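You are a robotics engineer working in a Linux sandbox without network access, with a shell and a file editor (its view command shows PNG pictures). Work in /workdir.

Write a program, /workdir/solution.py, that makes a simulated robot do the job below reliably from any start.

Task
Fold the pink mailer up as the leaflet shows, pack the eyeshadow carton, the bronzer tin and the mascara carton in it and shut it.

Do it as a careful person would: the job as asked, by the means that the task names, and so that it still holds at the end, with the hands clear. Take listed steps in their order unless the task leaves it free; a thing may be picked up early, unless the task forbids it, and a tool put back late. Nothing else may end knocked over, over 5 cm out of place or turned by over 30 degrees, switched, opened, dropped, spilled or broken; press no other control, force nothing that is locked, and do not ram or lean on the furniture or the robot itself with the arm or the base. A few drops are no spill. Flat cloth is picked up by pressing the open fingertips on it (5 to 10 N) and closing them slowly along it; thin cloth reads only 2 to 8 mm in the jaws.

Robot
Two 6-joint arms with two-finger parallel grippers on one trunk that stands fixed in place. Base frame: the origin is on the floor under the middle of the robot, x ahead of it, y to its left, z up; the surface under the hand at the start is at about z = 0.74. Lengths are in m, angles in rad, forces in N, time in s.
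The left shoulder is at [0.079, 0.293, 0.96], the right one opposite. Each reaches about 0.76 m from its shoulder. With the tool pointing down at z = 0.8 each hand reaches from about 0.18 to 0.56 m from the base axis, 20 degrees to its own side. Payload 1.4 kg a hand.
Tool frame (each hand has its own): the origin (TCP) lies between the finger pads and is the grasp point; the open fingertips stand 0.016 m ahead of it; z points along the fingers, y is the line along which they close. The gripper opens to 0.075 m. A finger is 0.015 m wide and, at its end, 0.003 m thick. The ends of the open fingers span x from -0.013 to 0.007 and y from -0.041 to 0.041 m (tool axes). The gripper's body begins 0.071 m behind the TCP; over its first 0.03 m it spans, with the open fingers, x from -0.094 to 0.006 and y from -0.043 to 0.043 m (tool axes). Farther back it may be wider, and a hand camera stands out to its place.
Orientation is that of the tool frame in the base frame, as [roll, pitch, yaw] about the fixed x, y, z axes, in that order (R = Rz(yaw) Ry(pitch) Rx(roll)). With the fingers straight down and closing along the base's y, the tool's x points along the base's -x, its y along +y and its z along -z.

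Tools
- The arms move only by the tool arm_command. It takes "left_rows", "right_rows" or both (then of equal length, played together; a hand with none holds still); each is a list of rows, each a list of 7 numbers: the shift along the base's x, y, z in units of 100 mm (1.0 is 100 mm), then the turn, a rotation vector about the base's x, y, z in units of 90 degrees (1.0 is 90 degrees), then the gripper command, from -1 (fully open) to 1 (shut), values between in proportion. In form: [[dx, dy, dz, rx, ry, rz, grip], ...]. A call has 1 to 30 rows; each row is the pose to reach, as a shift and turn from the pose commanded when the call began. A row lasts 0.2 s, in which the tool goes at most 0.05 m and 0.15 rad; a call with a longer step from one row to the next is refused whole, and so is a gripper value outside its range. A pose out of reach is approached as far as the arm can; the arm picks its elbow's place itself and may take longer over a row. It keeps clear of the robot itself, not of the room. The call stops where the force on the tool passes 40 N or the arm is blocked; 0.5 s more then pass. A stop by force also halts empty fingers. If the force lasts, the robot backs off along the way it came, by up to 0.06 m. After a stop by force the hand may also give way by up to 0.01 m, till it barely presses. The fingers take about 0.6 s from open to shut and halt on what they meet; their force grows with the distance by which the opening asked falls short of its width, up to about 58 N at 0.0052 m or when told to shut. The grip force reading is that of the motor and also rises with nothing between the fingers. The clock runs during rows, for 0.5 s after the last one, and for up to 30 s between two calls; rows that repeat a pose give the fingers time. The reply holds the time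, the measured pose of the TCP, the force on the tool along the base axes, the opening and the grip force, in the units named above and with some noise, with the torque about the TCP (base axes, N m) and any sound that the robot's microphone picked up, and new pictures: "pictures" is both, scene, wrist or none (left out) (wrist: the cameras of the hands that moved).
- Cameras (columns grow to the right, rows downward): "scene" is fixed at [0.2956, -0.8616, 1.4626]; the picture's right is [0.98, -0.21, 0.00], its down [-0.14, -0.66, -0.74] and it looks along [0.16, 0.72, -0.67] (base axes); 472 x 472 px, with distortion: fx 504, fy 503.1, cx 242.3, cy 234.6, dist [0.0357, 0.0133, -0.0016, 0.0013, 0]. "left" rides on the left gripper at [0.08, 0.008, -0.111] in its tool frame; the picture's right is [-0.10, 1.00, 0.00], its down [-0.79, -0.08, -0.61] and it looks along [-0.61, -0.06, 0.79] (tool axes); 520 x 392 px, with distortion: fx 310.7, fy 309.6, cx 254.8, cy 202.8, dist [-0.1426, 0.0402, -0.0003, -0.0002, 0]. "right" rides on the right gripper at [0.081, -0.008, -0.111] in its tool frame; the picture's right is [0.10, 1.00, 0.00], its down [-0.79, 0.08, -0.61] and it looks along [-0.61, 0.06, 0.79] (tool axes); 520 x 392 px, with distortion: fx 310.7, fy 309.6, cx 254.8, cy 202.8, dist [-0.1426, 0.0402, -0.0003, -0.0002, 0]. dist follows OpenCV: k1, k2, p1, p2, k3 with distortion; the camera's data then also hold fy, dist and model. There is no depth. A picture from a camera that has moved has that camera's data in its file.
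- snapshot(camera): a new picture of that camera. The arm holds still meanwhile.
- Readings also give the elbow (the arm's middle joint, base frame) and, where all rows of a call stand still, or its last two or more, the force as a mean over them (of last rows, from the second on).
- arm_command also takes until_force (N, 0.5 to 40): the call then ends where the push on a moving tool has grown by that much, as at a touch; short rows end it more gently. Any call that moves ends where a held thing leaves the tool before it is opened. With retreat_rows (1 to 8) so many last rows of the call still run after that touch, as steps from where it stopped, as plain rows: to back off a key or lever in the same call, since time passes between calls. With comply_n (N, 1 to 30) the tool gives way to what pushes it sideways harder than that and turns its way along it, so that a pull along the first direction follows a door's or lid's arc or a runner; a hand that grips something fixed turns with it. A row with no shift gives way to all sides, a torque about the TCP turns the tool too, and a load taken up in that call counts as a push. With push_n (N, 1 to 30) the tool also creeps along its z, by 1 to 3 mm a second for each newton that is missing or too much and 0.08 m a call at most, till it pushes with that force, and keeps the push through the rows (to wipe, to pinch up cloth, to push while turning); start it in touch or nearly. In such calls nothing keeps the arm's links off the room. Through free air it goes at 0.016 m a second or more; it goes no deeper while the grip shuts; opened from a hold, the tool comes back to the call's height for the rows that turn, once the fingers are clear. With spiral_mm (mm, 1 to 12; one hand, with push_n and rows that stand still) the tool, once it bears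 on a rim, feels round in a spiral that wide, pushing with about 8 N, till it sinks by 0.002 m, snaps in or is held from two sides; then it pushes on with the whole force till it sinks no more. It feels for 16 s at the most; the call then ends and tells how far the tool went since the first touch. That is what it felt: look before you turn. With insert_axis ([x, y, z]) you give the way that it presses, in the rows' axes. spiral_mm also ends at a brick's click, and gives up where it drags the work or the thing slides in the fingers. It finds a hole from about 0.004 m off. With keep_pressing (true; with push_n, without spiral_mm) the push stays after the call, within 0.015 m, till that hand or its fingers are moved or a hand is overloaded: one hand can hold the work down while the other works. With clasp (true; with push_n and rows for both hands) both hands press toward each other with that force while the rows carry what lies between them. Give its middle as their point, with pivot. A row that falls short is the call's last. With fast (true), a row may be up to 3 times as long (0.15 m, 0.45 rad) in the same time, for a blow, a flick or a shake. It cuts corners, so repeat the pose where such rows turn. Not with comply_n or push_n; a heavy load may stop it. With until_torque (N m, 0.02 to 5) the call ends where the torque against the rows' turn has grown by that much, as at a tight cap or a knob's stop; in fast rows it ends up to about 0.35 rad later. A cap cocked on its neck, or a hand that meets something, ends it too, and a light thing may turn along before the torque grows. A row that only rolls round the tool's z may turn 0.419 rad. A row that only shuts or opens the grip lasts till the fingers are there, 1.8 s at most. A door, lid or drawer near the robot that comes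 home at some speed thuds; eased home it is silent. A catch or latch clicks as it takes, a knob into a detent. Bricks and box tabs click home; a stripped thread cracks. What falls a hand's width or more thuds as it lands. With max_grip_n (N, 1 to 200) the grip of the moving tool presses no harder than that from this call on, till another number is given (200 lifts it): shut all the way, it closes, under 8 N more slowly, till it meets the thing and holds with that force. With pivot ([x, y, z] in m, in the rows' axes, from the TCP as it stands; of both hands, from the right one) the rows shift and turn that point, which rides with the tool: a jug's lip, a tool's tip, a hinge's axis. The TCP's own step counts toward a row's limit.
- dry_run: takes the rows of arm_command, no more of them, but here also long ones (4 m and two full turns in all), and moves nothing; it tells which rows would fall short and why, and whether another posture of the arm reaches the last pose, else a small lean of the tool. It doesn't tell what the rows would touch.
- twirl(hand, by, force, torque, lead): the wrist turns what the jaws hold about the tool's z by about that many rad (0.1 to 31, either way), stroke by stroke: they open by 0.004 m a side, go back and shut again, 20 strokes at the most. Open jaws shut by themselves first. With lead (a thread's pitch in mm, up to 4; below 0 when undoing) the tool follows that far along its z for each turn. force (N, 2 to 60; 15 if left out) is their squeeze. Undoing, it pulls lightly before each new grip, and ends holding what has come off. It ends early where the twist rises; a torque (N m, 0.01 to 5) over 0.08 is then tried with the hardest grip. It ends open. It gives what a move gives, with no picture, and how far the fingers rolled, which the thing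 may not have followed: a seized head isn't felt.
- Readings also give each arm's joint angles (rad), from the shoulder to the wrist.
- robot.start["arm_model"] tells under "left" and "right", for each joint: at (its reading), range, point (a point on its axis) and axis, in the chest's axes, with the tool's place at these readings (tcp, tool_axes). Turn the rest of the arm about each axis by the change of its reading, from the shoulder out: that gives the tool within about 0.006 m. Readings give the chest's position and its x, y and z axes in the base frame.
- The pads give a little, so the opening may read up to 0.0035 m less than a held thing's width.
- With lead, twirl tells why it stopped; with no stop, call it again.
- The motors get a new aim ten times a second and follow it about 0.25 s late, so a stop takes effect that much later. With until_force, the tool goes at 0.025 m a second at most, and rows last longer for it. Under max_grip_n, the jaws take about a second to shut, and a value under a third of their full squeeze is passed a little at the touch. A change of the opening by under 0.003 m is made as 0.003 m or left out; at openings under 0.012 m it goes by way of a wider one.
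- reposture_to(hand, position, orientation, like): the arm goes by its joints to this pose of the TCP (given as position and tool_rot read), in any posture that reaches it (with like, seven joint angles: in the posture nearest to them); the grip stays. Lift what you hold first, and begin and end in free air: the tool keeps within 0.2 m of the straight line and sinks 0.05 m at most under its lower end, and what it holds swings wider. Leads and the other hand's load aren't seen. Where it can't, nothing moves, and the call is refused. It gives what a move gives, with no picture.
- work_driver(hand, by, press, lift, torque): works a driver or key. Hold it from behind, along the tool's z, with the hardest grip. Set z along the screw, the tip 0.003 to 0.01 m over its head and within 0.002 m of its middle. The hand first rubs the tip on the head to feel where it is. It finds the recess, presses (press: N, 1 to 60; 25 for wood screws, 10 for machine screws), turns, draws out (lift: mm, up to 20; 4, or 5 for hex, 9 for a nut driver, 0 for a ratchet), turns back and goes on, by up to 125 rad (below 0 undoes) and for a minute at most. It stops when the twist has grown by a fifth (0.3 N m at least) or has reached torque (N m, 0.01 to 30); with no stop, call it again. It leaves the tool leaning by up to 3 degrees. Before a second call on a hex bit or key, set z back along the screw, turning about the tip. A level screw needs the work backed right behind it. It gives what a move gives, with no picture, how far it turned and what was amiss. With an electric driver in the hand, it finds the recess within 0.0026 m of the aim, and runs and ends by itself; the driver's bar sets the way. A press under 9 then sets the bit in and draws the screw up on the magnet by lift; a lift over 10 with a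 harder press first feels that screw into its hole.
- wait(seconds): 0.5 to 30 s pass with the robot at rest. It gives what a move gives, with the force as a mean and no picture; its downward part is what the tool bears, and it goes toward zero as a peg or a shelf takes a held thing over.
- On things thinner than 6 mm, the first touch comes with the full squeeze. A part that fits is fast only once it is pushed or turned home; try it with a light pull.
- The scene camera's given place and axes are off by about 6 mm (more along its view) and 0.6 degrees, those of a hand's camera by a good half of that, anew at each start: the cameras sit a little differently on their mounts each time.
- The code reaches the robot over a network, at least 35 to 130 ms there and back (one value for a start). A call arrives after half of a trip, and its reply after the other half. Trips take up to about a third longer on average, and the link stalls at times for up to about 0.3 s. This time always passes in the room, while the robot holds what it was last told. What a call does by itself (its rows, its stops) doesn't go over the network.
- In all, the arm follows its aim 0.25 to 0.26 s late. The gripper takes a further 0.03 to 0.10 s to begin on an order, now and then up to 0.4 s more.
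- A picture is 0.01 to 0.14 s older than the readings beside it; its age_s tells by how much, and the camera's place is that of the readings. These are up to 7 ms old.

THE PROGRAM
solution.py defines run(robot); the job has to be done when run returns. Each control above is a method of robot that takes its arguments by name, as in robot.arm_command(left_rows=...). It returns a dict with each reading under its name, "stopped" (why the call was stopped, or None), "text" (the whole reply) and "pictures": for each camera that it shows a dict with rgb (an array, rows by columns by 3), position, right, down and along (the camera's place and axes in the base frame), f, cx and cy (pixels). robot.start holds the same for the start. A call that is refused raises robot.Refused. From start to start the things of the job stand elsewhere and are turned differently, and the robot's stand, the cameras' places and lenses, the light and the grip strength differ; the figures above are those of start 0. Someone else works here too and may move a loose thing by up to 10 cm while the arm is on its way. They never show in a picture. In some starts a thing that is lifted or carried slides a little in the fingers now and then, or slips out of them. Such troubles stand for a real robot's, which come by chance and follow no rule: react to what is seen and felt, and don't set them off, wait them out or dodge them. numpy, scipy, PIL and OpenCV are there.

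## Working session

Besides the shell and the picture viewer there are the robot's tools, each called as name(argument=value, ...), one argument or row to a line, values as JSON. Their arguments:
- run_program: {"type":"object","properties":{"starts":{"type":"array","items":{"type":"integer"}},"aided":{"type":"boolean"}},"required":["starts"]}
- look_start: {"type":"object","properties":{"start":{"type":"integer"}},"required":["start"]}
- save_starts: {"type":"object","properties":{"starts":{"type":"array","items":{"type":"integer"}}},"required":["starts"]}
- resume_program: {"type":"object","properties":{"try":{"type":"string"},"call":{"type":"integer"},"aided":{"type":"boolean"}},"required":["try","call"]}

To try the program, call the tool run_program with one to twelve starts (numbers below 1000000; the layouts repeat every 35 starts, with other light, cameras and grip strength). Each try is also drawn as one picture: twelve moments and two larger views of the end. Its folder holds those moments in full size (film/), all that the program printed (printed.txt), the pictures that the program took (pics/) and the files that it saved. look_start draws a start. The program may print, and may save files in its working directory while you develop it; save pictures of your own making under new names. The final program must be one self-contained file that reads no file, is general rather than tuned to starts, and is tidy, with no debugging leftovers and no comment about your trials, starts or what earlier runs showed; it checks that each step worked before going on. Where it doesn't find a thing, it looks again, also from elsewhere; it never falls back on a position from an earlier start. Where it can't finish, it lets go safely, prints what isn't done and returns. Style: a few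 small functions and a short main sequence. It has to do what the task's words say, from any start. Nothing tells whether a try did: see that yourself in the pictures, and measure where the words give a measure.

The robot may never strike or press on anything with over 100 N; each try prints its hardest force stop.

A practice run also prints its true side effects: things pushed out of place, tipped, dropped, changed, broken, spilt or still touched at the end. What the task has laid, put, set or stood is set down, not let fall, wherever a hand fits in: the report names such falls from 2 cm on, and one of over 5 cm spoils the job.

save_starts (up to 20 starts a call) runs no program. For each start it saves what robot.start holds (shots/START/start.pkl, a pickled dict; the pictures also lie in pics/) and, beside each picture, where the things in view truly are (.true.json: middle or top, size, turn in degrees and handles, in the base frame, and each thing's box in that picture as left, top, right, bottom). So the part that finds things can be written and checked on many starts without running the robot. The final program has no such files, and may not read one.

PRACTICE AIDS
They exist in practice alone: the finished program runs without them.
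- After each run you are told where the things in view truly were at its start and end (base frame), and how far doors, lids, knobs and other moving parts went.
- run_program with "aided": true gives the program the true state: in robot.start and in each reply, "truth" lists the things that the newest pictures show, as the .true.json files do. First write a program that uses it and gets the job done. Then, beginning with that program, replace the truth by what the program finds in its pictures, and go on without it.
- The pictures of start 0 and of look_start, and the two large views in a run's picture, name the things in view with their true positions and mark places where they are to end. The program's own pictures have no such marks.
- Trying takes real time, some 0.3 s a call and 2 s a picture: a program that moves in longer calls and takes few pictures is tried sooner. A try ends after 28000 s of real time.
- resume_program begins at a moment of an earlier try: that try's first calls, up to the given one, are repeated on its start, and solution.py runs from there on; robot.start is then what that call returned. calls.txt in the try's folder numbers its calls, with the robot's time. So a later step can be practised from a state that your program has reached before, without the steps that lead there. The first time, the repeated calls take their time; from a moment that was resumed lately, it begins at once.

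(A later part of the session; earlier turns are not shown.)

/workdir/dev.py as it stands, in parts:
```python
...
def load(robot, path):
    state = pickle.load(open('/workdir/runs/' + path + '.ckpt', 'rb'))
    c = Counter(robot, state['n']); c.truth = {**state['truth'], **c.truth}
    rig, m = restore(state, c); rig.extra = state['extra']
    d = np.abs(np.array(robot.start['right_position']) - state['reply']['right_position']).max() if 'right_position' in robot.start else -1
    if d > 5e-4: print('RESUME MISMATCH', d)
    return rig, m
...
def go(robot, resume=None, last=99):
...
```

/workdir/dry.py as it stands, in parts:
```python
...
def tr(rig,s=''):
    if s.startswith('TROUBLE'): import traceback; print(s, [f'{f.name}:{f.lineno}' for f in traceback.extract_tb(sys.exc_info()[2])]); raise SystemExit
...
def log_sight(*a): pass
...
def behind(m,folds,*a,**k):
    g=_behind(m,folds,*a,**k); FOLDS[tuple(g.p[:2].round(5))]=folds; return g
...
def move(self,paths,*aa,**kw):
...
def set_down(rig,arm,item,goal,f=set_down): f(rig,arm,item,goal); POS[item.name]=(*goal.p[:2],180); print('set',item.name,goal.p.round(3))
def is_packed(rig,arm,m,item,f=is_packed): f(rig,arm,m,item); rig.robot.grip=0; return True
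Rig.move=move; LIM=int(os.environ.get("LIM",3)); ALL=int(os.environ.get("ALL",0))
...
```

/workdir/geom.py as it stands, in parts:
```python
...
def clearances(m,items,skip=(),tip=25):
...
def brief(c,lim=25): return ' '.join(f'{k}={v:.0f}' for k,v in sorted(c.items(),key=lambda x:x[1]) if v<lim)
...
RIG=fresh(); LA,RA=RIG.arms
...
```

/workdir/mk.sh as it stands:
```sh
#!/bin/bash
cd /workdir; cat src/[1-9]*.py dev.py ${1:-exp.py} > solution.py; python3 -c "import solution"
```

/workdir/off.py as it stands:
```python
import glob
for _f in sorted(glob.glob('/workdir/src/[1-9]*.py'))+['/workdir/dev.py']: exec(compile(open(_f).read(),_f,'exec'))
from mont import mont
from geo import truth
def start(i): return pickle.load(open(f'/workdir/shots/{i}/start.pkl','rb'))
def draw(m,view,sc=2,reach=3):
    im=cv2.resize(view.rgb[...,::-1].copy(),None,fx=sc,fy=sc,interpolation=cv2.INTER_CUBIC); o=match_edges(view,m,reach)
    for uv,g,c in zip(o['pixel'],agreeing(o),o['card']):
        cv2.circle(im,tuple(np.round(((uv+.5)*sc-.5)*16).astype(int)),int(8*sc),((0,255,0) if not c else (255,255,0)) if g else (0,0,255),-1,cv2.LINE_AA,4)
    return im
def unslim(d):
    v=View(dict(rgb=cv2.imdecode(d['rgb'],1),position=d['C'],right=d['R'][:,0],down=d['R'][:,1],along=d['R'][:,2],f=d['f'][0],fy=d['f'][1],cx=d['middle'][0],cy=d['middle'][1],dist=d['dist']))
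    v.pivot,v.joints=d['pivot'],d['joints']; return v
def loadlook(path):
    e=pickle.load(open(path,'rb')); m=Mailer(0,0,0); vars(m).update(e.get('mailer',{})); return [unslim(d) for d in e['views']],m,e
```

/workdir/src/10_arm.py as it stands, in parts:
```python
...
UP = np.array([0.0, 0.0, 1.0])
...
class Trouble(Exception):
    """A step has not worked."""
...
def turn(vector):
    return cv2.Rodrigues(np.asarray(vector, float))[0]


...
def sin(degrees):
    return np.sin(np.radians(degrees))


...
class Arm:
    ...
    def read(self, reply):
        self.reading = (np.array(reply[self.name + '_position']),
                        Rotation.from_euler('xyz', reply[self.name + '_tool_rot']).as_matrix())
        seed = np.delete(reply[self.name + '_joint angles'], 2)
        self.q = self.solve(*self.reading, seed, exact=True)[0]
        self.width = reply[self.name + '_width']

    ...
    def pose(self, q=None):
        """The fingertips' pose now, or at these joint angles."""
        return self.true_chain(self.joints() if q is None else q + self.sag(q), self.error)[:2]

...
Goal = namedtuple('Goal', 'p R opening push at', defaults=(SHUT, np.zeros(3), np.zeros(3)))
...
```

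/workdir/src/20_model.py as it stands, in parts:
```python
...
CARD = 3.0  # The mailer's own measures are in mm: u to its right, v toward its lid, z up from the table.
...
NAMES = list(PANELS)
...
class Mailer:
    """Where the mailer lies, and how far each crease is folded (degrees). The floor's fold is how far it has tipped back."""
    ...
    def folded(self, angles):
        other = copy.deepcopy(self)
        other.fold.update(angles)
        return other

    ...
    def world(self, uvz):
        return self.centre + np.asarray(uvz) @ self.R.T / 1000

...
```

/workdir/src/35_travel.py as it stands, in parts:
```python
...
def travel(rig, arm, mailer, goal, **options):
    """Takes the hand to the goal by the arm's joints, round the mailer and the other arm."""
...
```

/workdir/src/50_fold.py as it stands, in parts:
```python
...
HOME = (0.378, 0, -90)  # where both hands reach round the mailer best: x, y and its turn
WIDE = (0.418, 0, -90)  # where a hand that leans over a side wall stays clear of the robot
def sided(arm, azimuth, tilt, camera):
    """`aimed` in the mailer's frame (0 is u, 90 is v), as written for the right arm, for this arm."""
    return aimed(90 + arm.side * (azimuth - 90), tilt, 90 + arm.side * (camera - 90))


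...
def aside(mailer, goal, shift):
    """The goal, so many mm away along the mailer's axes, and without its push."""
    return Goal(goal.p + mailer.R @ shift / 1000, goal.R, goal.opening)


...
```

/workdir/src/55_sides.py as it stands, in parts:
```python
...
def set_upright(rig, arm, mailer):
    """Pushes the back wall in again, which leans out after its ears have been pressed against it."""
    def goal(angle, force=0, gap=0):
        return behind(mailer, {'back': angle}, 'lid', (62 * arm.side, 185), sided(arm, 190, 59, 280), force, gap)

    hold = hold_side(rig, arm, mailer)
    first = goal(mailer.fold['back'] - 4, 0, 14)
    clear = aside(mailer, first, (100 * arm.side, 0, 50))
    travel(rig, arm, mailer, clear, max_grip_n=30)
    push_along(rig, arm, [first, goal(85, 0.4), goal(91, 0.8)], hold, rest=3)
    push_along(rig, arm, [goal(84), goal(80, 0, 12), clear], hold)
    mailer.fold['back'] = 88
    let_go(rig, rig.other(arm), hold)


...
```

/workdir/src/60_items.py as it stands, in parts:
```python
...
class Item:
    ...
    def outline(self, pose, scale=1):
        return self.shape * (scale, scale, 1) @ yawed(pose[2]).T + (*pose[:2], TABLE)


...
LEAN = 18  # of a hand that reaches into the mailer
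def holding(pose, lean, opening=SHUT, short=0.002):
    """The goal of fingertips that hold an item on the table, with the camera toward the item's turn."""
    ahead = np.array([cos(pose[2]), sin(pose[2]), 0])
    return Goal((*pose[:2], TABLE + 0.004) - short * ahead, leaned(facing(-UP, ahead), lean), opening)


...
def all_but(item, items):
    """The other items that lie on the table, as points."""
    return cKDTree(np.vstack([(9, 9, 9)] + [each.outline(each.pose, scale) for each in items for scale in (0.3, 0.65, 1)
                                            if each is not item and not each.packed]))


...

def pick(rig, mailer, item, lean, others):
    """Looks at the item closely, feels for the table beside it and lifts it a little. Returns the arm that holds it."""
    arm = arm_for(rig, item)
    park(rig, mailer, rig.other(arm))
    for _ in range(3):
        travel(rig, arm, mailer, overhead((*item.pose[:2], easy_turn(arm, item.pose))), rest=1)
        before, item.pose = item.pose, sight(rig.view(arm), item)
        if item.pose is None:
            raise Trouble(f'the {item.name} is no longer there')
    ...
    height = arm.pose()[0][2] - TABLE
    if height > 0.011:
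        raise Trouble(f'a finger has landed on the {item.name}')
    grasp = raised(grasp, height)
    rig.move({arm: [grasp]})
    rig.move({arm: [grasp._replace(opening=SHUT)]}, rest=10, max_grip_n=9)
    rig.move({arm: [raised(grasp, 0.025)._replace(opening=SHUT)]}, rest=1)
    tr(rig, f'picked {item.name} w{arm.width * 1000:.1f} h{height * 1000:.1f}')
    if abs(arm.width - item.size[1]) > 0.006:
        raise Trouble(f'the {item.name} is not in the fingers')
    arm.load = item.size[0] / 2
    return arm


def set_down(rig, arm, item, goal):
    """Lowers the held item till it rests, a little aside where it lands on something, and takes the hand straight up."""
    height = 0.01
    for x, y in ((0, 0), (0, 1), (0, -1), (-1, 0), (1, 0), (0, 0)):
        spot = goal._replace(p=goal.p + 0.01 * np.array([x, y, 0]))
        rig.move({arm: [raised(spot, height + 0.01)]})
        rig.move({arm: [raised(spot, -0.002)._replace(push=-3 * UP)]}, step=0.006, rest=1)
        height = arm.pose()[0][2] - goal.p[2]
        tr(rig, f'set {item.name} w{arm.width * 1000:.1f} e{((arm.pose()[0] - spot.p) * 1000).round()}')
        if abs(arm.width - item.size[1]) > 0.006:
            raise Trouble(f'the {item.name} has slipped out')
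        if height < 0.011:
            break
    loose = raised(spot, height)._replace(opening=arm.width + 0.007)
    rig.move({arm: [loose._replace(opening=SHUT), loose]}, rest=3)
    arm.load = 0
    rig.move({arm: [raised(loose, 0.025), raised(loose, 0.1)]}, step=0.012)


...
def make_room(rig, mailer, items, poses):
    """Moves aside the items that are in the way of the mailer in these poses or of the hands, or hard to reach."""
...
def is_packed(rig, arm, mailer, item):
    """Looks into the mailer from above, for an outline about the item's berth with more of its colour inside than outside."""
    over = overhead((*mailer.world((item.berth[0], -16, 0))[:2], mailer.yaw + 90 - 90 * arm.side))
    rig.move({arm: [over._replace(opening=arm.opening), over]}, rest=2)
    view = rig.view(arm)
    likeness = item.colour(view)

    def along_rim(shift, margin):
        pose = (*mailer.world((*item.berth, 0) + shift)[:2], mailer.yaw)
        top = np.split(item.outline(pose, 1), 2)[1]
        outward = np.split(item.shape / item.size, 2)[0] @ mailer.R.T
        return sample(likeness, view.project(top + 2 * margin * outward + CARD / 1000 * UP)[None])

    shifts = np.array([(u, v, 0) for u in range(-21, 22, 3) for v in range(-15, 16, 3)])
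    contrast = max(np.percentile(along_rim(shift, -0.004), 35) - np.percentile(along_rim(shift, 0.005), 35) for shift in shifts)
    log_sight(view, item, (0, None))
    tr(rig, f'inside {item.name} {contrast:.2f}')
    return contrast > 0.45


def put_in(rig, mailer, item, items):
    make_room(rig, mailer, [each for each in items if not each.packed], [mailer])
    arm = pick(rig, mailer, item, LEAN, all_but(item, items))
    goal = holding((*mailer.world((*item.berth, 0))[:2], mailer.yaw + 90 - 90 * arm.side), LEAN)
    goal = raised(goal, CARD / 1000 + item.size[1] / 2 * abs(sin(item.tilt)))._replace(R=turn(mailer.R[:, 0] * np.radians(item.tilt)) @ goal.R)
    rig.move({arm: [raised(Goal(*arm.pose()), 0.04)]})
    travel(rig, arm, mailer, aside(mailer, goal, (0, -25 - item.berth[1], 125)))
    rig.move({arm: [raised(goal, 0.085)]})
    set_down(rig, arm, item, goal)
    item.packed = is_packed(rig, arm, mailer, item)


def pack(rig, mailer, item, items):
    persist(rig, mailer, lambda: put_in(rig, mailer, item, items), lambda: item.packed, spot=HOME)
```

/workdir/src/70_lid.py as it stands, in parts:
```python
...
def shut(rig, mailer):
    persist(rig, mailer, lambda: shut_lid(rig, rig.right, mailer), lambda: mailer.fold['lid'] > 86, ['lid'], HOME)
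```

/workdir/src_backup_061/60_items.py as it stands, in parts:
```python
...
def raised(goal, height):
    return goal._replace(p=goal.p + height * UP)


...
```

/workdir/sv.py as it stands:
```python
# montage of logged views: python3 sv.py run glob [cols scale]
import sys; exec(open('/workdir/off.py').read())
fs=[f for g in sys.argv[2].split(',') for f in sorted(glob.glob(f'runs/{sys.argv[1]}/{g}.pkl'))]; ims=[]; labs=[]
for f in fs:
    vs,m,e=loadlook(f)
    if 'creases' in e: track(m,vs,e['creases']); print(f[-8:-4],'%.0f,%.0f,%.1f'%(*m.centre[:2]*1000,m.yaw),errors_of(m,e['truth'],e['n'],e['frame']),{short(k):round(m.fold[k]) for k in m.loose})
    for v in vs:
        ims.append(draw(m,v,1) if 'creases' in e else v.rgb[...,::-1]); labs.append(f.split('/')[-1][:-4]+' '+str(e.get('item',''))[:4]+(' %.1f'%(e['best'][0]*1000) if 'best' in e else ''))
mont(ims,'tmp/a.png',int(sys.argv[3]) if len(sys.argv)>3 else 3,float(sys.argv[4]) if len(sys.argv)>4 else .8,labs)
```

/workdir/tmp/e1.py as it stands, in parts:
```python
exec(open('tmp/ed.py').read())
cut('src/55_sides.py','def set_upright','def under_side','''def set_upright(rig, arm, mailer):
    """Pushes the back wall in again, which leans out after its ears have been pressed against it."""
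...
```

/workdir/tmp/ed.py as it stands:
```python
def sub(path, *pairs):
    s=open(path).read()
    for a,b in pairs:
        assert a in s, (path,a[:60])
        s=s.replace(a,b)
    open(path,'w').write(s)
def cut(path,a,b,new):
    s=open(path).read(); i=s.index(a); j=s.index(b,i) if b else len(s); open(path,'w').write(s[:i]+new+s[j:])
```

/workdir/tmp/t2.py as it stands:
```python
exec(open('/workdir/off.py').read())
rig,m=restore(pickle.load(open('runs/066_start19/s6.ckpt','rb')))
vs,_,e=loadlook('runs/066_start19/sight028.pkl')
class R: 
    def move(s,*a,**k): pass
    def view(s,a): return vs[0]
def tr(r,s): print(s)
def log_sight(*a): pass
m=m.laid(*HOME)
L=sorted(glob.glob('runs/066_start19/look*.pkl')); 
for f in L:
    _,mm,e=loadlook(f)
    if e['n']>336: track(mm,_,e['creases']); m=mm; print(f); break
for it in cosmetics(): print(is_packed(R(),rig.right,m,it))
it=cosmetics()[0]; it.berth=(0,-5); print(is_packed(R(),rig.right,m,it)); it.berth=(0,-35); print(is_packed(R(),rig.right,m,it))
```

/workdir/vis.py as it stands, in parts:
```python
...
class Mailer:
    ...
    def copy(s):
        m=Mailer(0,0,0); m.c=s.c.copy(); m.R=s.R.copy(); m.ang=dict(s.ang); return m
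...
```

```bash
cd /workdir; cat > tmp/t4.py <<'EOF'
exec(open('/workdir/geom.py').read())
arm=RIG.left
def ev(v,az,tilt,cam,off):
    worst={}
    for x,bw in ((.39,58),(.365,76),(.39,76)):
        m=Mailer(x,0,-90); m.fold.update(front=80,back=bw,**{n:90 for n in NAMES if 'ear' in n})
        def goal(angle,force=0,gap=0): return behind(m,{'back':angle},'lid' if v>128 else 'back',(62*arm.side,v),sided(arm,az,tilt,cam),force,gap)
        first=goal(bw-4,0,14); q=np.r_[-.2,1,1,1,.8,0]
        for a,g in ((bw,aside(m,first,(off[0]*arm.side,0,off[1]))),(bw,first),(85,goal(85,.4)),(91,goal(91,.8))):
            c,qs=clearances(m.folded({'back':a}),[(copy.copy(arm),g,q)]); q=qs[0]
            for k,x_ in c.items(): worst[k]=min(worst.get(k,1e3),x_)
    return worst
R=[]
for v in (113,150,180):
  for az in (180,190,205):
    for tilt in (59,68,76):
      for cam in (az+90,az+70,az+110):
        w=ev(v,az,tilt,cam,(100,30)); R.append((min(w.values()),v,az,tilt,cam,brief(w,14)))
for r in sorted(R,reverse=True)[:14]: print(*r[1:])
print(brief(ev(185,190,59,280,(100,50))))
EOF
python3 tmp/t4.py
```

```text
180 180 59 270 l:LW=-1
180 180 68 270 l:LW=-1
150 180 59 270 l:LW=-1
113 180 68 270 l:LW=-1 l:LBE=-1
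150 180 68 270 l:LW=-1
113 180 68 250 l:LW=-1 l:table=5
113 190 59 260 l:back=-1 l:LW=-1 l:lid=-1 l:lim=9
113 180 59 270 l:LW=-1 l:LBE=-1
113 180 76 270 l:LBE=-1 l:LW=-1
150 180 76 290 l:LW=-1
150 180 68 250 l:LW=-1
180 180 68 250 l:LW=-1
113 180 76 290 l:LW=-1 l:table=13
150 180 59 290 l:lid=-1 l:LW=-1
l:lim=-764 l:table=-135 l:LWT=-1 l:LW=-1 l:LIW=-1 l:lid=-0 l:linkcard=16
```

```bash
cd /workdir; python3 - <<'EOF'
s=open('tmp/t4.py').read()
s=s.replace("sided(arm,az,tilt,cam),force","turn([np.radians(angle-90),0,0])@sided(arm,az,tilt,cam),force").replace("(113,150,180)","(150,180,205)").replace("(180,190,205)","(180,186,192)").replace("(59,68,76)","(55,65,75)").replace("(az+90,az+70,az+110)","(az+90,)")
open('tmp/t4.py','w').write(s)
EOF
python3 tmp/t4.py
```

```text
150 186 75 276 l:lim=-561 l:table=-118 l:LIW=-1 l:lid=-1 l:LW=-1
150 192 65 282 l:lim=-614 l:table=-127 l:LIW=-1 l:LW=-1 l:lid=0
150 192 75 282 l:lim=-628 l:table=-110 l:LIW=-1 l:LW=-1 l:lid=1
180 186 75 276 l:lim=-634 l:table=-118 l:lid=-1 l:LW=-1 l:LIW=-1
150 186 65 276 l:lim=-644 l:table=-131 l:LW=-1 l:lid=-1 l:LIW=-1 l:LOW=-1
180 192 75 282 l:lim=-654 l:table=-109 l:LIW=-1 l:LW=-1 l:lid=1
150 180 75 270 l:lim=-672 l:table=-123 l:LIW=1 l:LW=1
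205 192 75 282 l:lim=-682 l:table=-109 l:LW=-1 l:LIW=-1 l:lid=1
180 192 65 282 l:lim=-696 l:table=-127 l:LIW=-1 l:LW=-1 l:lid=0
205 186 75 276 l:lim=-697 l:table=-118 l:LW=-1 l:LIW=-1 l:lid=-1
150 192 55 282 l:lim=-700 l:table=-139 l:LIW=-1 l:LWT=-1 l:LW=-1 l:lid=-0
150 180 65 270 l:lim=-702 l:table=-134 l:LIW=-1 l:LW=-0
180 186 65 276 l:lim=-719 l:table=-131 l:LIW=-1 l:lid=-1 l:LW=-1
150 186 55 276 l:lim=-721 l:table=-141 l:LOW=-1 l:lid=-1 l:LIW=-1 l:LW=-1
l:lim=-765 l:table=-136 l:LWT=-1 l:LIW=-1 l:LW=-1 l:lid=-1 l:linkcard=16
```

```bash
cd /workdir; cat > tmp/t4.py <<'EOF'
exec(open('/workdir/geom.py').read())
arm=RIG.left
def ev(u,v,az,tilt,cam,gap):
    worst={}
    for x,bw in ((.391,58),(.365,76),(.391,76)):
        m=Mailer(x,0,-90); m.fold.update(front=80,back=bw,**{n:90 for n in NAMES if 'ear' in n})
        def goal(angle,force=0,gap=0): return behind(m,{'back':angle},'lid' if v>128 else 'back',(u*arm.side,v),sided(arm,az,tilt,cam),force,gap)
        first=goal(bw-4,0,gap); q=np.r_[-.2,1,1,1,.8,0]
        for j,(a,g) in enumerate(((bw,aside(m,first,(80*arm.side,0,20))),(bw,first),(85,goal(85,.4)),(91,goal(91,.8)))):
            c,qs=clearances(m.folded({'back':a}),[(copy.copy(arm),g,q)]); q=qs[0]
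            c['q3']=q[2]*30
            for k,x_ in c.items():
                if j<2 or k not in ('l:LW','l:lid'): worst[k]=min(worst.get(k,1e3),x_)
    return worst
R=[]
for u in (70,85):
 for v in (150,170,185):
  for az in (172,180,186):
    for tilt in (59,68,76):
      for cam in (az+90,az+75):
        w=ev(u,v,az,tilt,cam,14); R.append((min(w.values()),u,v,az,tilt,cam,brief(w,25)))
for r in sorted(R,reverse=True)[:14]: print(*r[1:])
EOF
python3 tmp/t4.py
```

```text
70 185 180 68 255 l:LW=2 q3=17
85 150 180 76 255 l:LW=2 l:lim=16 q3=18
85 185 180 59 255 l:LW=1 q3=16
70 170 180 76 255 l:LW=-0 q3=17 l:lim=25
85 185 172 68 262 l:LW=-1
70 185 172 68 262 l:LW=-1
85 150 172 76 247 l:LW=-1
85 170 172 76 247 l:LW=-1
85 185 180 59 270 l:LW=-1 q3=15 l:lim=24
70 185 180 59 270 l:LW=-1 q3=18
70 185 180 59 255 l:LW=-1 q3=19
85 170 180 68 270 l:LW=-1 q3=19
85 185 172 59 262 l:LW=-1
70 170 180 68 270 l:LW=-1 q3=22
```

```bash
cd /workdir; python3 - <<'EOF'
exec(open('tmp/ed.py').read())
sub('src/55_sides.py',("(62 * arm.side, 185), sided(arm, 190, 59, 280)","(70 * arm.side, 185), sided(arm, 180, 66, 257)"),
("""    first = goal(mailer.fold['back'] - 4, 0, 14)
    clear = aside(mailer, first, (100 * arm.side, 0, 50))""","""    first = goal(mailer.fold['back'] - 4, 0, 17)
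    clear = aside(mailer, first, (90 * arm.side, 0, 20))"""))
EOF
./mk.sh; for x in .378 .391; do AT=$x,0,-90 LIM=8 python3 dry.py .8 3 3; done; AT=.406,0,-90 LIM=8 python3 dry.py .8 3 3;  AT=.43,0,-90 LIM=8 python3 dry.py .8 3 3; cat > exp.py <<'EOF'
def run(robot):
    go(robot, resume='066_start19/s6')
EOF
./mk.sh
```

```text
# the ears
dry ok 58 calls 157.8 s
# the ears
dry ok 58 calls 156.0 s
# the ears
dry ok 50 calls 143.6 s
# the ears
dry ok 50 calls 142.4 s
```

resume_program(
  try="066_start19",
  call=335,
  aided=true,
)

```text
start 19: the program ran to its end; ended at 1282 s after 202 calls; force stops 0; side effects: none; picture: runs/067_start19/film.png
truly, at the start (base frame, m): pink mailer middle [0.379, -0.035, 0.741], turned -87.0 degrees; eyeshadow carton middle [0.289, 0.272, 0.748], turned 73.0 degrees; pink mailer inside top [0.383, -0.035, 0.743], turned -87.0 degrees; bronzer tin middle [0.4, 0.297, 0.748], turned -75.0 degrees; mascara carton middle [0.331, -0.357, 0.749], turned -54.0 degrees; pink mailer right front ear middle [0.295, -0.16, 0.741], turned to -0.0 degrees (shut 90.0, open 0.0); pink mailer left front ear middle [0.283, 0.08, 0.741], turned to -0.0 degrees (shut 90.0, open 0.0); pink mailer left wall top middle [0.37, 0.137, 0.741], turned to 0.0 degrees (shut 90.0, open 0.0); pink mailer left outer wall middle [0.372, 0.099, 0.741], turned to -0.0 degrees (shut 90.0, open 0.0); pink mailer left inner wall middle [0.368, 0.176, 0.741], turned to 0.0 degrees (shut 90.0, open 0.0); pink mailer right outer wall middle [0.386, -0.169, 0.741], turned to -0.0 degrees (shut 90.0, open 0.0); pink mailer front wall middle [0.288, -0.04, 0.741], turned to 0.0 degrees (shut 90.0, open 0.0); pink mailer right wall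 top middle [0.388, -0.208, 0.741], turned to 0.0 degrees (shut 90.0, open 0.0); pink mailer right inner wall middle [0.39, -0.246, 0.741], turned to 0.0 degrees (shut 90.0, open 0.0); pink mailer left back ear middle [0.464, 0.089, 0.741], turned to 0.0 degrees (shut 90.0, open 0.0); pink mailer right back ear middle [0.476, -0.15, 0.741], turned to 0.0 degrees (shut 90.0, open 0.0)
truly, at the end (base frame, m): pink mailer right wall top middle [0.39, -0.101, 0.813], turned to 90.1 degrees (shut 90.0, open 0.0); pink mailer left wall top middle [0.383, 0.09, 0.813], turned to 89.5 degrees (shut 90.0, open 0.0); pink mailer right outer wall middle [0.39, -0.104, 0.777], turned to 89.6 degrees (shut 90.0, open 0.0); pink mailer right lid wing middle [0.391, -0.092, 0.784], turned to 90.4 degrees (shut 90.0, open 0.0); pink mailer right inner wall middle [0.389, -0.097, 0.778], turned to 89.3 degrees (shut 90.0, open 0.0); pink mailer left outer wall middle [0.383, 0.093, 0.777], turned to 89.6 degrees (shut 90.0, open 0.0); pink mailer left lid wing middle [0.385, 0.081, 0.784], turned to 90.1 degrees (shut 90.0, open 0.0); pink mailer left inner wall middle [0.383, 0.086, 0.778], turned to 89.9 degrees (shut 90.0, open 0.0); pink mailer lid middle [0.387, -0.006, 0.81], turned to 91.5 degrees (shut 90.0, open 0.0); pink mailer front wall middle [0.33, -0.007, 0.777], turned to 89.4 degrees (shut 90.0, open 0.0); red t-shirt middle [0.552, 0.511, 0.779], its own corners (two of the hem, then the upper outer ends) [[0.562, 0.419, 0.744], [0.533, 0.525, 0.742], [0.683, 0.435, 0.752], [0.493, 0.445, 0.741]], the middle of its top edge [0.584, 0.624, 0.744], 12% lying open
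truly, parts that move: pink mailer right front ear turns from 90 (shut) to 0 (open) degrees: -0 at the start, -30 to 157.5 on the way, 89.5 at the end; pink mailer left front ear turns from 90 (shut) to 0 (open) degrees: -0 at the start, -30 to 158.8 on the way, 89.5 at the end; pink mailer left wall top turns from 90 (shut) to 0 (open) degrees: 0 at the start, -0.2 to 89.8 on the way, 89.5 at the end; pink mailer left outer wall turns from 90 (shut) to 0 (open) degrees: -0 at the start, -0.1 to 90.5 on the way, 89.6 at the end; pink mailer left inner wall turns from 90 (shut) to 0 (open) degrees: 0 at the start, 0 to 110.8 on the way, 89.9 at the end; pink mailer right outer wall turns from 90 (shut) to 0 (open) degrees: -0 at the start, -0 to 90.4 on the way, 89.6 at the end; pink mailer front wall turns from 90 (shut) to 0 (open) degrees: 0 at the start, 0 to 147.7 on the way, 89.4 at the end; pink mailer right wall top turns from 90 (shut) to 0 (open) degrees: 0 at the start, -0.1 to 99.1 on the way, 90.1 at the end
[s7 call 374 t=906]
[s8 call 405 t=968]
427 TROUBLE the bronzer tin has slipped out
[s9 call 468 t=1078]
[s10 call 514 t=1208]
[s11 call 537 t=1282]
DONE
```

```bash
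cd /workdir; cut -c1-200 runs/067_start19/log.txt
cat > exp.py <<'EOF'
def run(robot):
    go(robot)
EOF
./mk.sh
```

```text
# packing the mascara carton
338 pinched 2.7 l[ -2. -59.  44.] e[-2. -1. -3.] @425,-11,1,-90,1 BW=89 FW=89 LBE=90 LFE=90 LIW=90 LOW=90 LWT=90 RBE=90 RFE=90 RIW=89 ROW=90 RWT=90 eyes=334,389,8,145,0 bron=327,492,8,-30,0 masc=331,-
345 == 380,-1,-90 err 1,1,-0.1 | @391,-1,0,-90,0
353 items [ 318. -355.  125.] [325. 386. 146.] [317. 489. 182.] 
361 picked mascara carton w19.2 h1.5 masc=329,-358,32,-55,0
366 set mascara carton w19.5 e[-7. -6.  0.] masc=421,-6,15,90,19
370 inside mascara carton 0.73 masc=426,-3,12,90,0
374 == 380,-1,-90 err 2,1,-0.2 | 
# packing the eyeshadow carton
382 items [324. 386. 145.] [317. 489. 180.] 
389 picked eyeshadow carton w51.0 h2.7 eyes=334,389,32,145,0
395 set eyeshadow carton w51.3 e[ 7. -8. 19.] lid=-7 eyes=391,-35,28,90,5 masc=425,1,12,90,0
397 set eyeshadow carton w51.0 e[-3.  3.  3.] @389,1,0,-90,0 BW=87 lid=-3 eyes=381,-15,12,90,1 masc=424,3,12,90,0
401 inside eyeshadow carton 1.70 @388,-1,0,-89,0 BW=89 masc=426,2,12,92,0
405 == 378,-1,-89 err 2,0,0.0 | 
# packing the bronzer tin
413 items [317. 489. 135.] 
420 picked bronzer tin w52.5 h3.1 bron=325,490,30,-30,0
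427 set bronzer tin w0.0 e[ 5. -1. -3.] @388,-3,1,-90,0 BW=87 lid=-11 eyes=383,-20,11,91,0 bron=320,482,8,-29,0 masc=427,-2,13,92,0
427 TROUBLE the bronzer tin has slipped out 
439 == 378,-4,-90 err 2,-0,0.1 | BW=89 lid=-2
447 items [311. 479. 210.] 
454 picked bronzer tin w52.2 h3.0 bron=321,480,31,-29,0
459 set bronzer tin w52.5 e[ 12. -10.  17.] @390,-5,0,-90,0 lid=-10 eyes=384,-22,11,90,0 bron=393,35,28,-159,4 masc=428,-5,13,91,2
461 set bronzer tin w52.5 e[1. 0. 1.] BW=87 bron=381,55,11,-159,1 masc=429,-3,12,91,0
465 inside bronzer tin 0.86 @386,-4,0,-88,0 BW=89 lid=-1 eyes=382,-21,11,92,0 bron=379,54,11,-158,0
468 == 375,-5,-89 err 2,0,-0.7 | 
# the lid's wings and flap
474 left wing l[-50.  41. 119.] e[-1.  1. -1.] LLW=155 lid=-4
482 == 375,-4,-89 err 1,1,0.3 | LLW=92 lid=-2
488 right wing r[ 51.  41. 119.] e[ 2.  1. -3.] lid=-4 RLW=153
496 == 376,-3,-89 err 2,0,0.3 LLW:88/92 | lid=-1 RLW=90 eyes=384,-20,11,92,0 bron=381,55,11,-158,0
504 flap bent 2.4 r[ 25.  64. 183.] e[ 0. -2.  4.] @391,-4,0,-89,0 BW=85 lid=-11 TF=95 eyes=388,-21,11,92,0 bron=386,55,11,-158,0 masc=434,-3,12,90,0
514 == 380,-5,-89 err 1,-0,-0.4 LLW:88/92 | BW=89 lid=-0 TF=56
# shutting the lid
519 lid down r[-29. -48.  72.] e[ 6.  7. -2.] @387,-6,0,-88,0 BW=91 LLW=90 lid=91 TF=88 eyes=383,-24,11,92,0 bron=381,52,11,-158,0 masc=430,-6,12,90,0
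526 == 374,-8,-89 err -0,-2,-0.6 | 
530 lid down r[-19. -65.  73.] e[16. -8.  1.] 
537 == 374,-8,-88 err 1,-1,-0.3 | 
```

View /workdir/runs/067_start19/film.png

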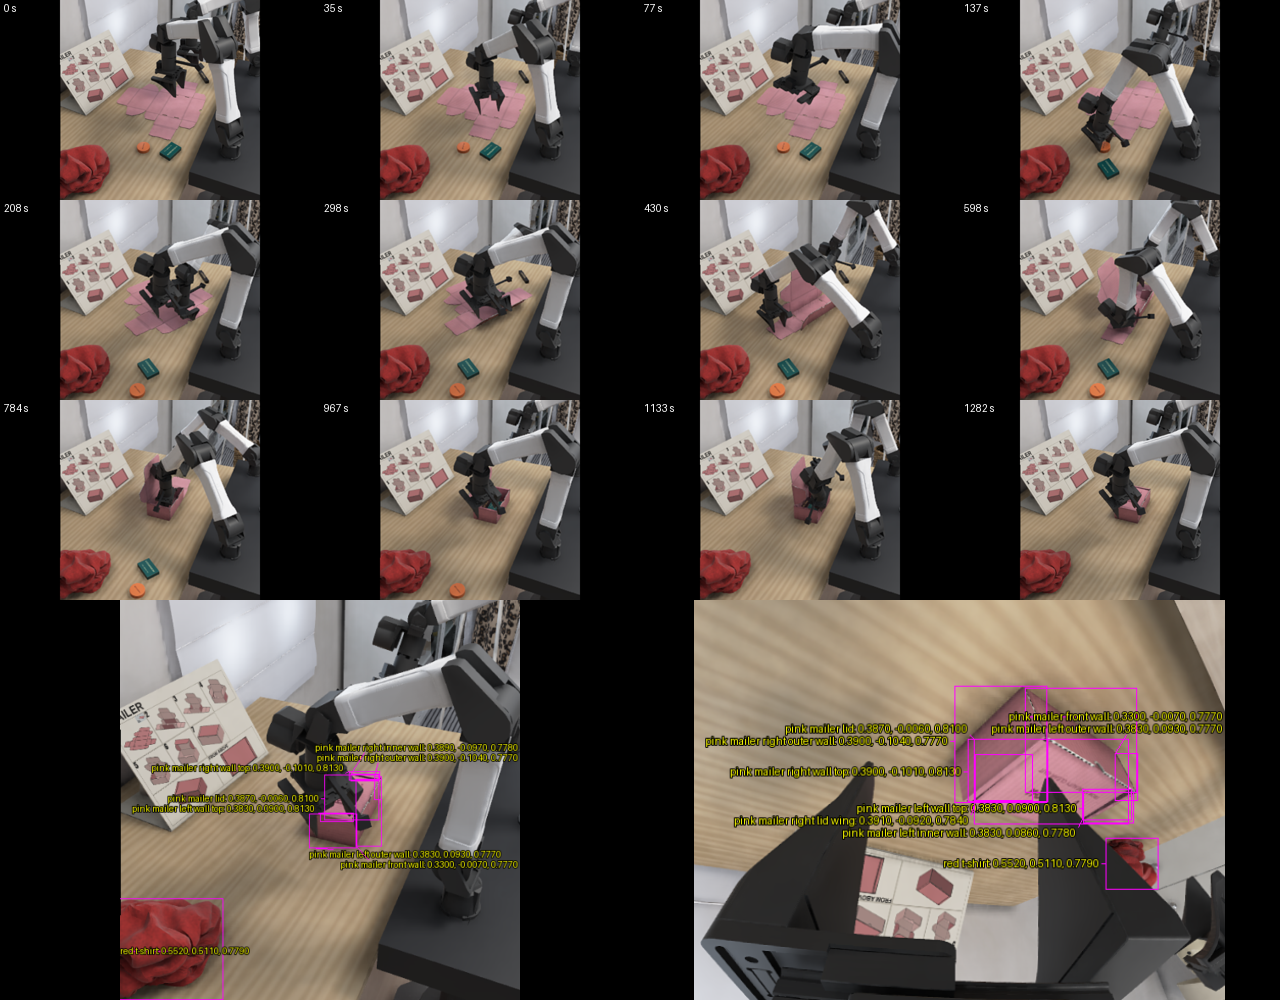

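```bash
cd /workdir; python3 sv.py 067_start19 'look052*,look053*' 4 .7; python3 - <<'EOF'
import json,glob
for i in range(35):
    T={}
    for f in glob.glob(f'/workdir/shots/{i}/pics/*.true.json'):
        d=json.load(open(f)); T.update({t['name']:t for t in (d if isinstance(d,list) else d['things'])})
    t=T['pink mailer']; print(i,[round(x*1000) for x in t['centre'][:2]],round(t['yaw']),end=' | ')
EOF
```

```text
0526 374,-8,-88.6 err -0,-2,-0.6 {'flap': 90, 'front': 90, 'lid': 85, 'LW': 88, 'back': 93, 'RW': 88}
0537 374,-8,-88.3 err 1,-1,-0.3 {'flap': 89, 'front': 90, 'lid': 86, 'LW': 88, 'back': 93, 'RW': 88}
0 [478, -37] -151 | 1 [399, 72] -122 | 2 [412, -9] -116 | 3 [345, -35] -63 | 4 [365, 172] -123 | 5 [442, -18] -83 | 6 [288, -96] -86 | 7 [378, -119] -127 | 8 [314, 37] -81 | 9 [428, -28] -68 | 10 [299, -30] -59 | 11 [401, -114] -86 | 12 [461, 94] -121 | 13 [351, 120] -104 | 14 [406, -66] -113 | 15 [317, -14] -154 | 16 [329, -28] -77 | 17 [400, -43] -40 | 18 [393, -15] -125 | 19 [379, -35] -87 | 20 [342, 80] -115 | 21 [437, -51] -79 | 22 [444, 65] -110 | 23 [367, -64] -76 | 24 [324, -85] -91 | 25 [286, -59] -74 | 26 [420, -42] -83 | 27 [319, 83] -117 | 28 [436, 51] -71 | 29 [442, -48] -75 | 30 [421, -61] -76 | 31 [438, -150] -103 | 32 [354, -91] -111 | 33 [415, -119] -126 | 34 [420, 22] -60 | 
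```

View /workdir/tmp/a.png

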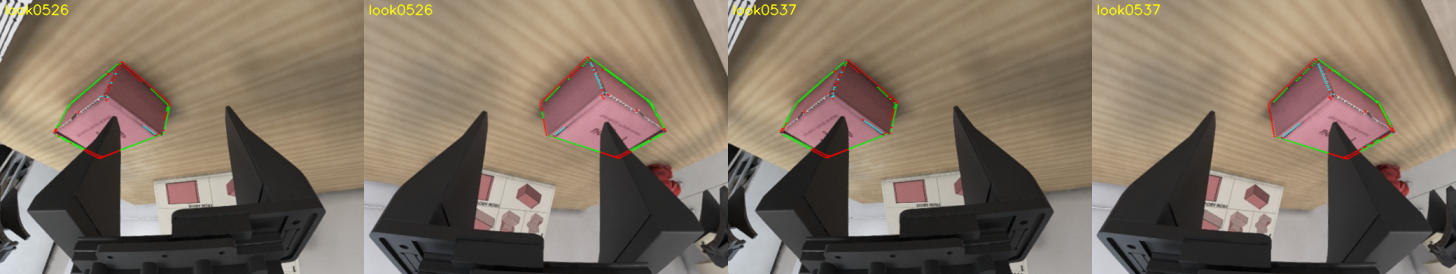

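```bash
cd /workdir; cat > tmp/e1.py <<'EOF'
exec(open('tmp/ed.py').read())
sub('src/70_lid.py',("lambda: mailer.fold['lid'] > 86, ['lid'], HOME)","lambda: mailer.fold['back'] + mailer.fold['lid'] > 174 and mailer.fold['flap'] > 78,\n            ['lid', 'flap'], HOME)"))
sub('src/60_items.py',("""    for x, y in ((0, 0), (0, 1), (0, -1), (-1, 0), (1, 0), (0, 0)):
        spot = goal._replace(p=goal.p + 0.01 * np.array([x, y, 0]))""","""    for x, y in ((0, 0), (-4, 0), (-8, 0), (-4, 9), (-4, -9), (0, 0)):
        spot = goal._replace(p=goal.p + np.array([x, y, 0]) / 1000)"""),
("""        rig.move({arm: [raised(spot, -0.002)._replace(push=-3 * UP)]}, step=0.006, rest=1)""",
"""        rig.move({arm: [raised(spot, -0.002), raised(spot, -0.002)._replace(push=-2.5 * UP)]}, step=0.006, rest=1)"""),
("""        top = np.split(item.outline(pose, 1), 2)[1]""","""        top = np.split(item.outline(pose), 2)[1]"""),
("""    contrast = max(np.percentile(along_rim(shift, -0.004), 35) - np.percentile(along_rim(shift, 0.005), 35) for shift in shifts)
    log_sight(view, item, (0, None))
    tr(rig, f'inside {item.name} {contrast:.2f}')
    return contrast > 0.45
""","""    inner, outer = (np.array([along_rim(shift, margin)[0] for shift in shifts]) for margin in (-0.003, 0.004))
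    contrast = np.percentile(inner, 35, axis=1) - np.percentile(outer, 35, axis=1)
    item.packed = contrast.max() > 0.45
    if item.packed:
        item.berth = item.berth + shifts[(inner - outer).mean(1).argmax(), :2]
    log_sight(view, item, (0, None))
    tr(rig, f'inside {item.name} {contrast.max():.2f} {item.berth}')
"""),
("def is_packed(","def look_inside("))
cut('src/60_items.py','def put_in','def pack(','''def put_in(rig, mailer, item, items):
    """Takes the item in from the front, so that the wrist stays off the lid's edge, and sets it beside the ones before it."""
    def goal(height=0, tilt=item.tilt):
        level = holding((*mailer.world((*item.berth, 0))[:2], mailer.yaw + 90 - 90 * arm.side), LEAN)
        level = raised(level, CARD / 1000 + item.size[1] / 2 * abs(sin(tilt)) + height)
        return level._replace(R=turn(mailer.R[:, 0] * np.radians(tilt)) @ level.R)

    for neighbour in items:
        if neighbour.packed and item.round and neighbour.berth[1] < 15:
            item.berth = ((neighbour.berth[0] - 500 * neighbour.size[0] - 82) / 2, item.berth[1])
    make_room(rig, mailer, [each for each in items if not each.packed], [mailer])
    arm = pick(rig, mailer, item, LEAN, all_but(item, items))
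    rig.move({arm: [raised(Goal(*arm.pose()), 0.04)]})
    slanted = max(item.tilt, 12)
    travel(rig, arm, mailer, aside(mailer, goal(0.125, slanted), (0, -25 - item.berth[1], 0)))
    check_held(arm, item)
    rig.move({arm: [goal(0.085, slanted), goal(0.035, slanted)]})
    set_down(rig, arm, item, goal())
    look_inside(rig, arm, mailer, item)


''')
sub('src/60_items.py',("""    if abs(arm.width - item.size[1]) > 0.006:
        raise Trouble(f'the {item.name} is not in the fingers')
""","""    check_held(arm, item)
"""),("""        if abs(arm.width - item.size[1]) > 0.006:
            raise Trouble(f'the {item.name} has slipped out')
""","""        check_held(arm, item)
"""),("def pick(rig","""def check_held(arm, item):
    if abs(arm.width - item.size[1]) > 0.006:
        raise Trouble(f'the {item.name} is not in the fingers')


def pick(rig"""))
sub('dry.py',("def is_packed(rig,arm,m,item,f=is_packed): f(rig,arm,m,item); rig.robot.grip=0; return True","def look_inside(rig,arm,m,item,f=look_inside): b=item.berth; f(rig,arm,m,item); rig.robot.grip=0; item.packed=True; item.berth=b"))
sub('tmp/t2.py',("is_packed","look_inside"))
EOF
python3 tmp/e1.py; ./mk.sh; python3 tmp/t2.py; LIM=6 python3 dry.py .8 6 10
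```

```text
runs/066_start19/look0345.pkl
inside mascara carton 0.73 [ 6 37]
None
inside eyeshadow carton 0.09 (32, -9)
None
inside bronzer tin 0.07 (-46, -9)
None
inside mascara carton 0.32 (0, -5)
None
inside mascara carton 0.62 [ 21 -44]
None
# packing the mascara carton
set bronzer tin [0.552 0.36  0.744]
set mascara carton [0.417 0.002 0.751]
# packing the eyeshadow carton
set_down:186 l:linkcard=0
set_down:187 l:linkcard=-1
set_down:194 l:linkcard=-1
set_down:196 l:linkcard=0
set eyeshadow carton [ 0.371 -0.034  0.748]
# packing the bronzer tin
set_down:186 l:linkcard=-4
set_down:187 l:linkcard=-4
set_down:194 l:linkcard=-4
set_down:196 l:linkcard=-3
set bronzer tin [0.371 0.042 0.748]
# the lid's wings and flap
# shutting the lid
dry ok 111 calls 261.70000000000005 s
```

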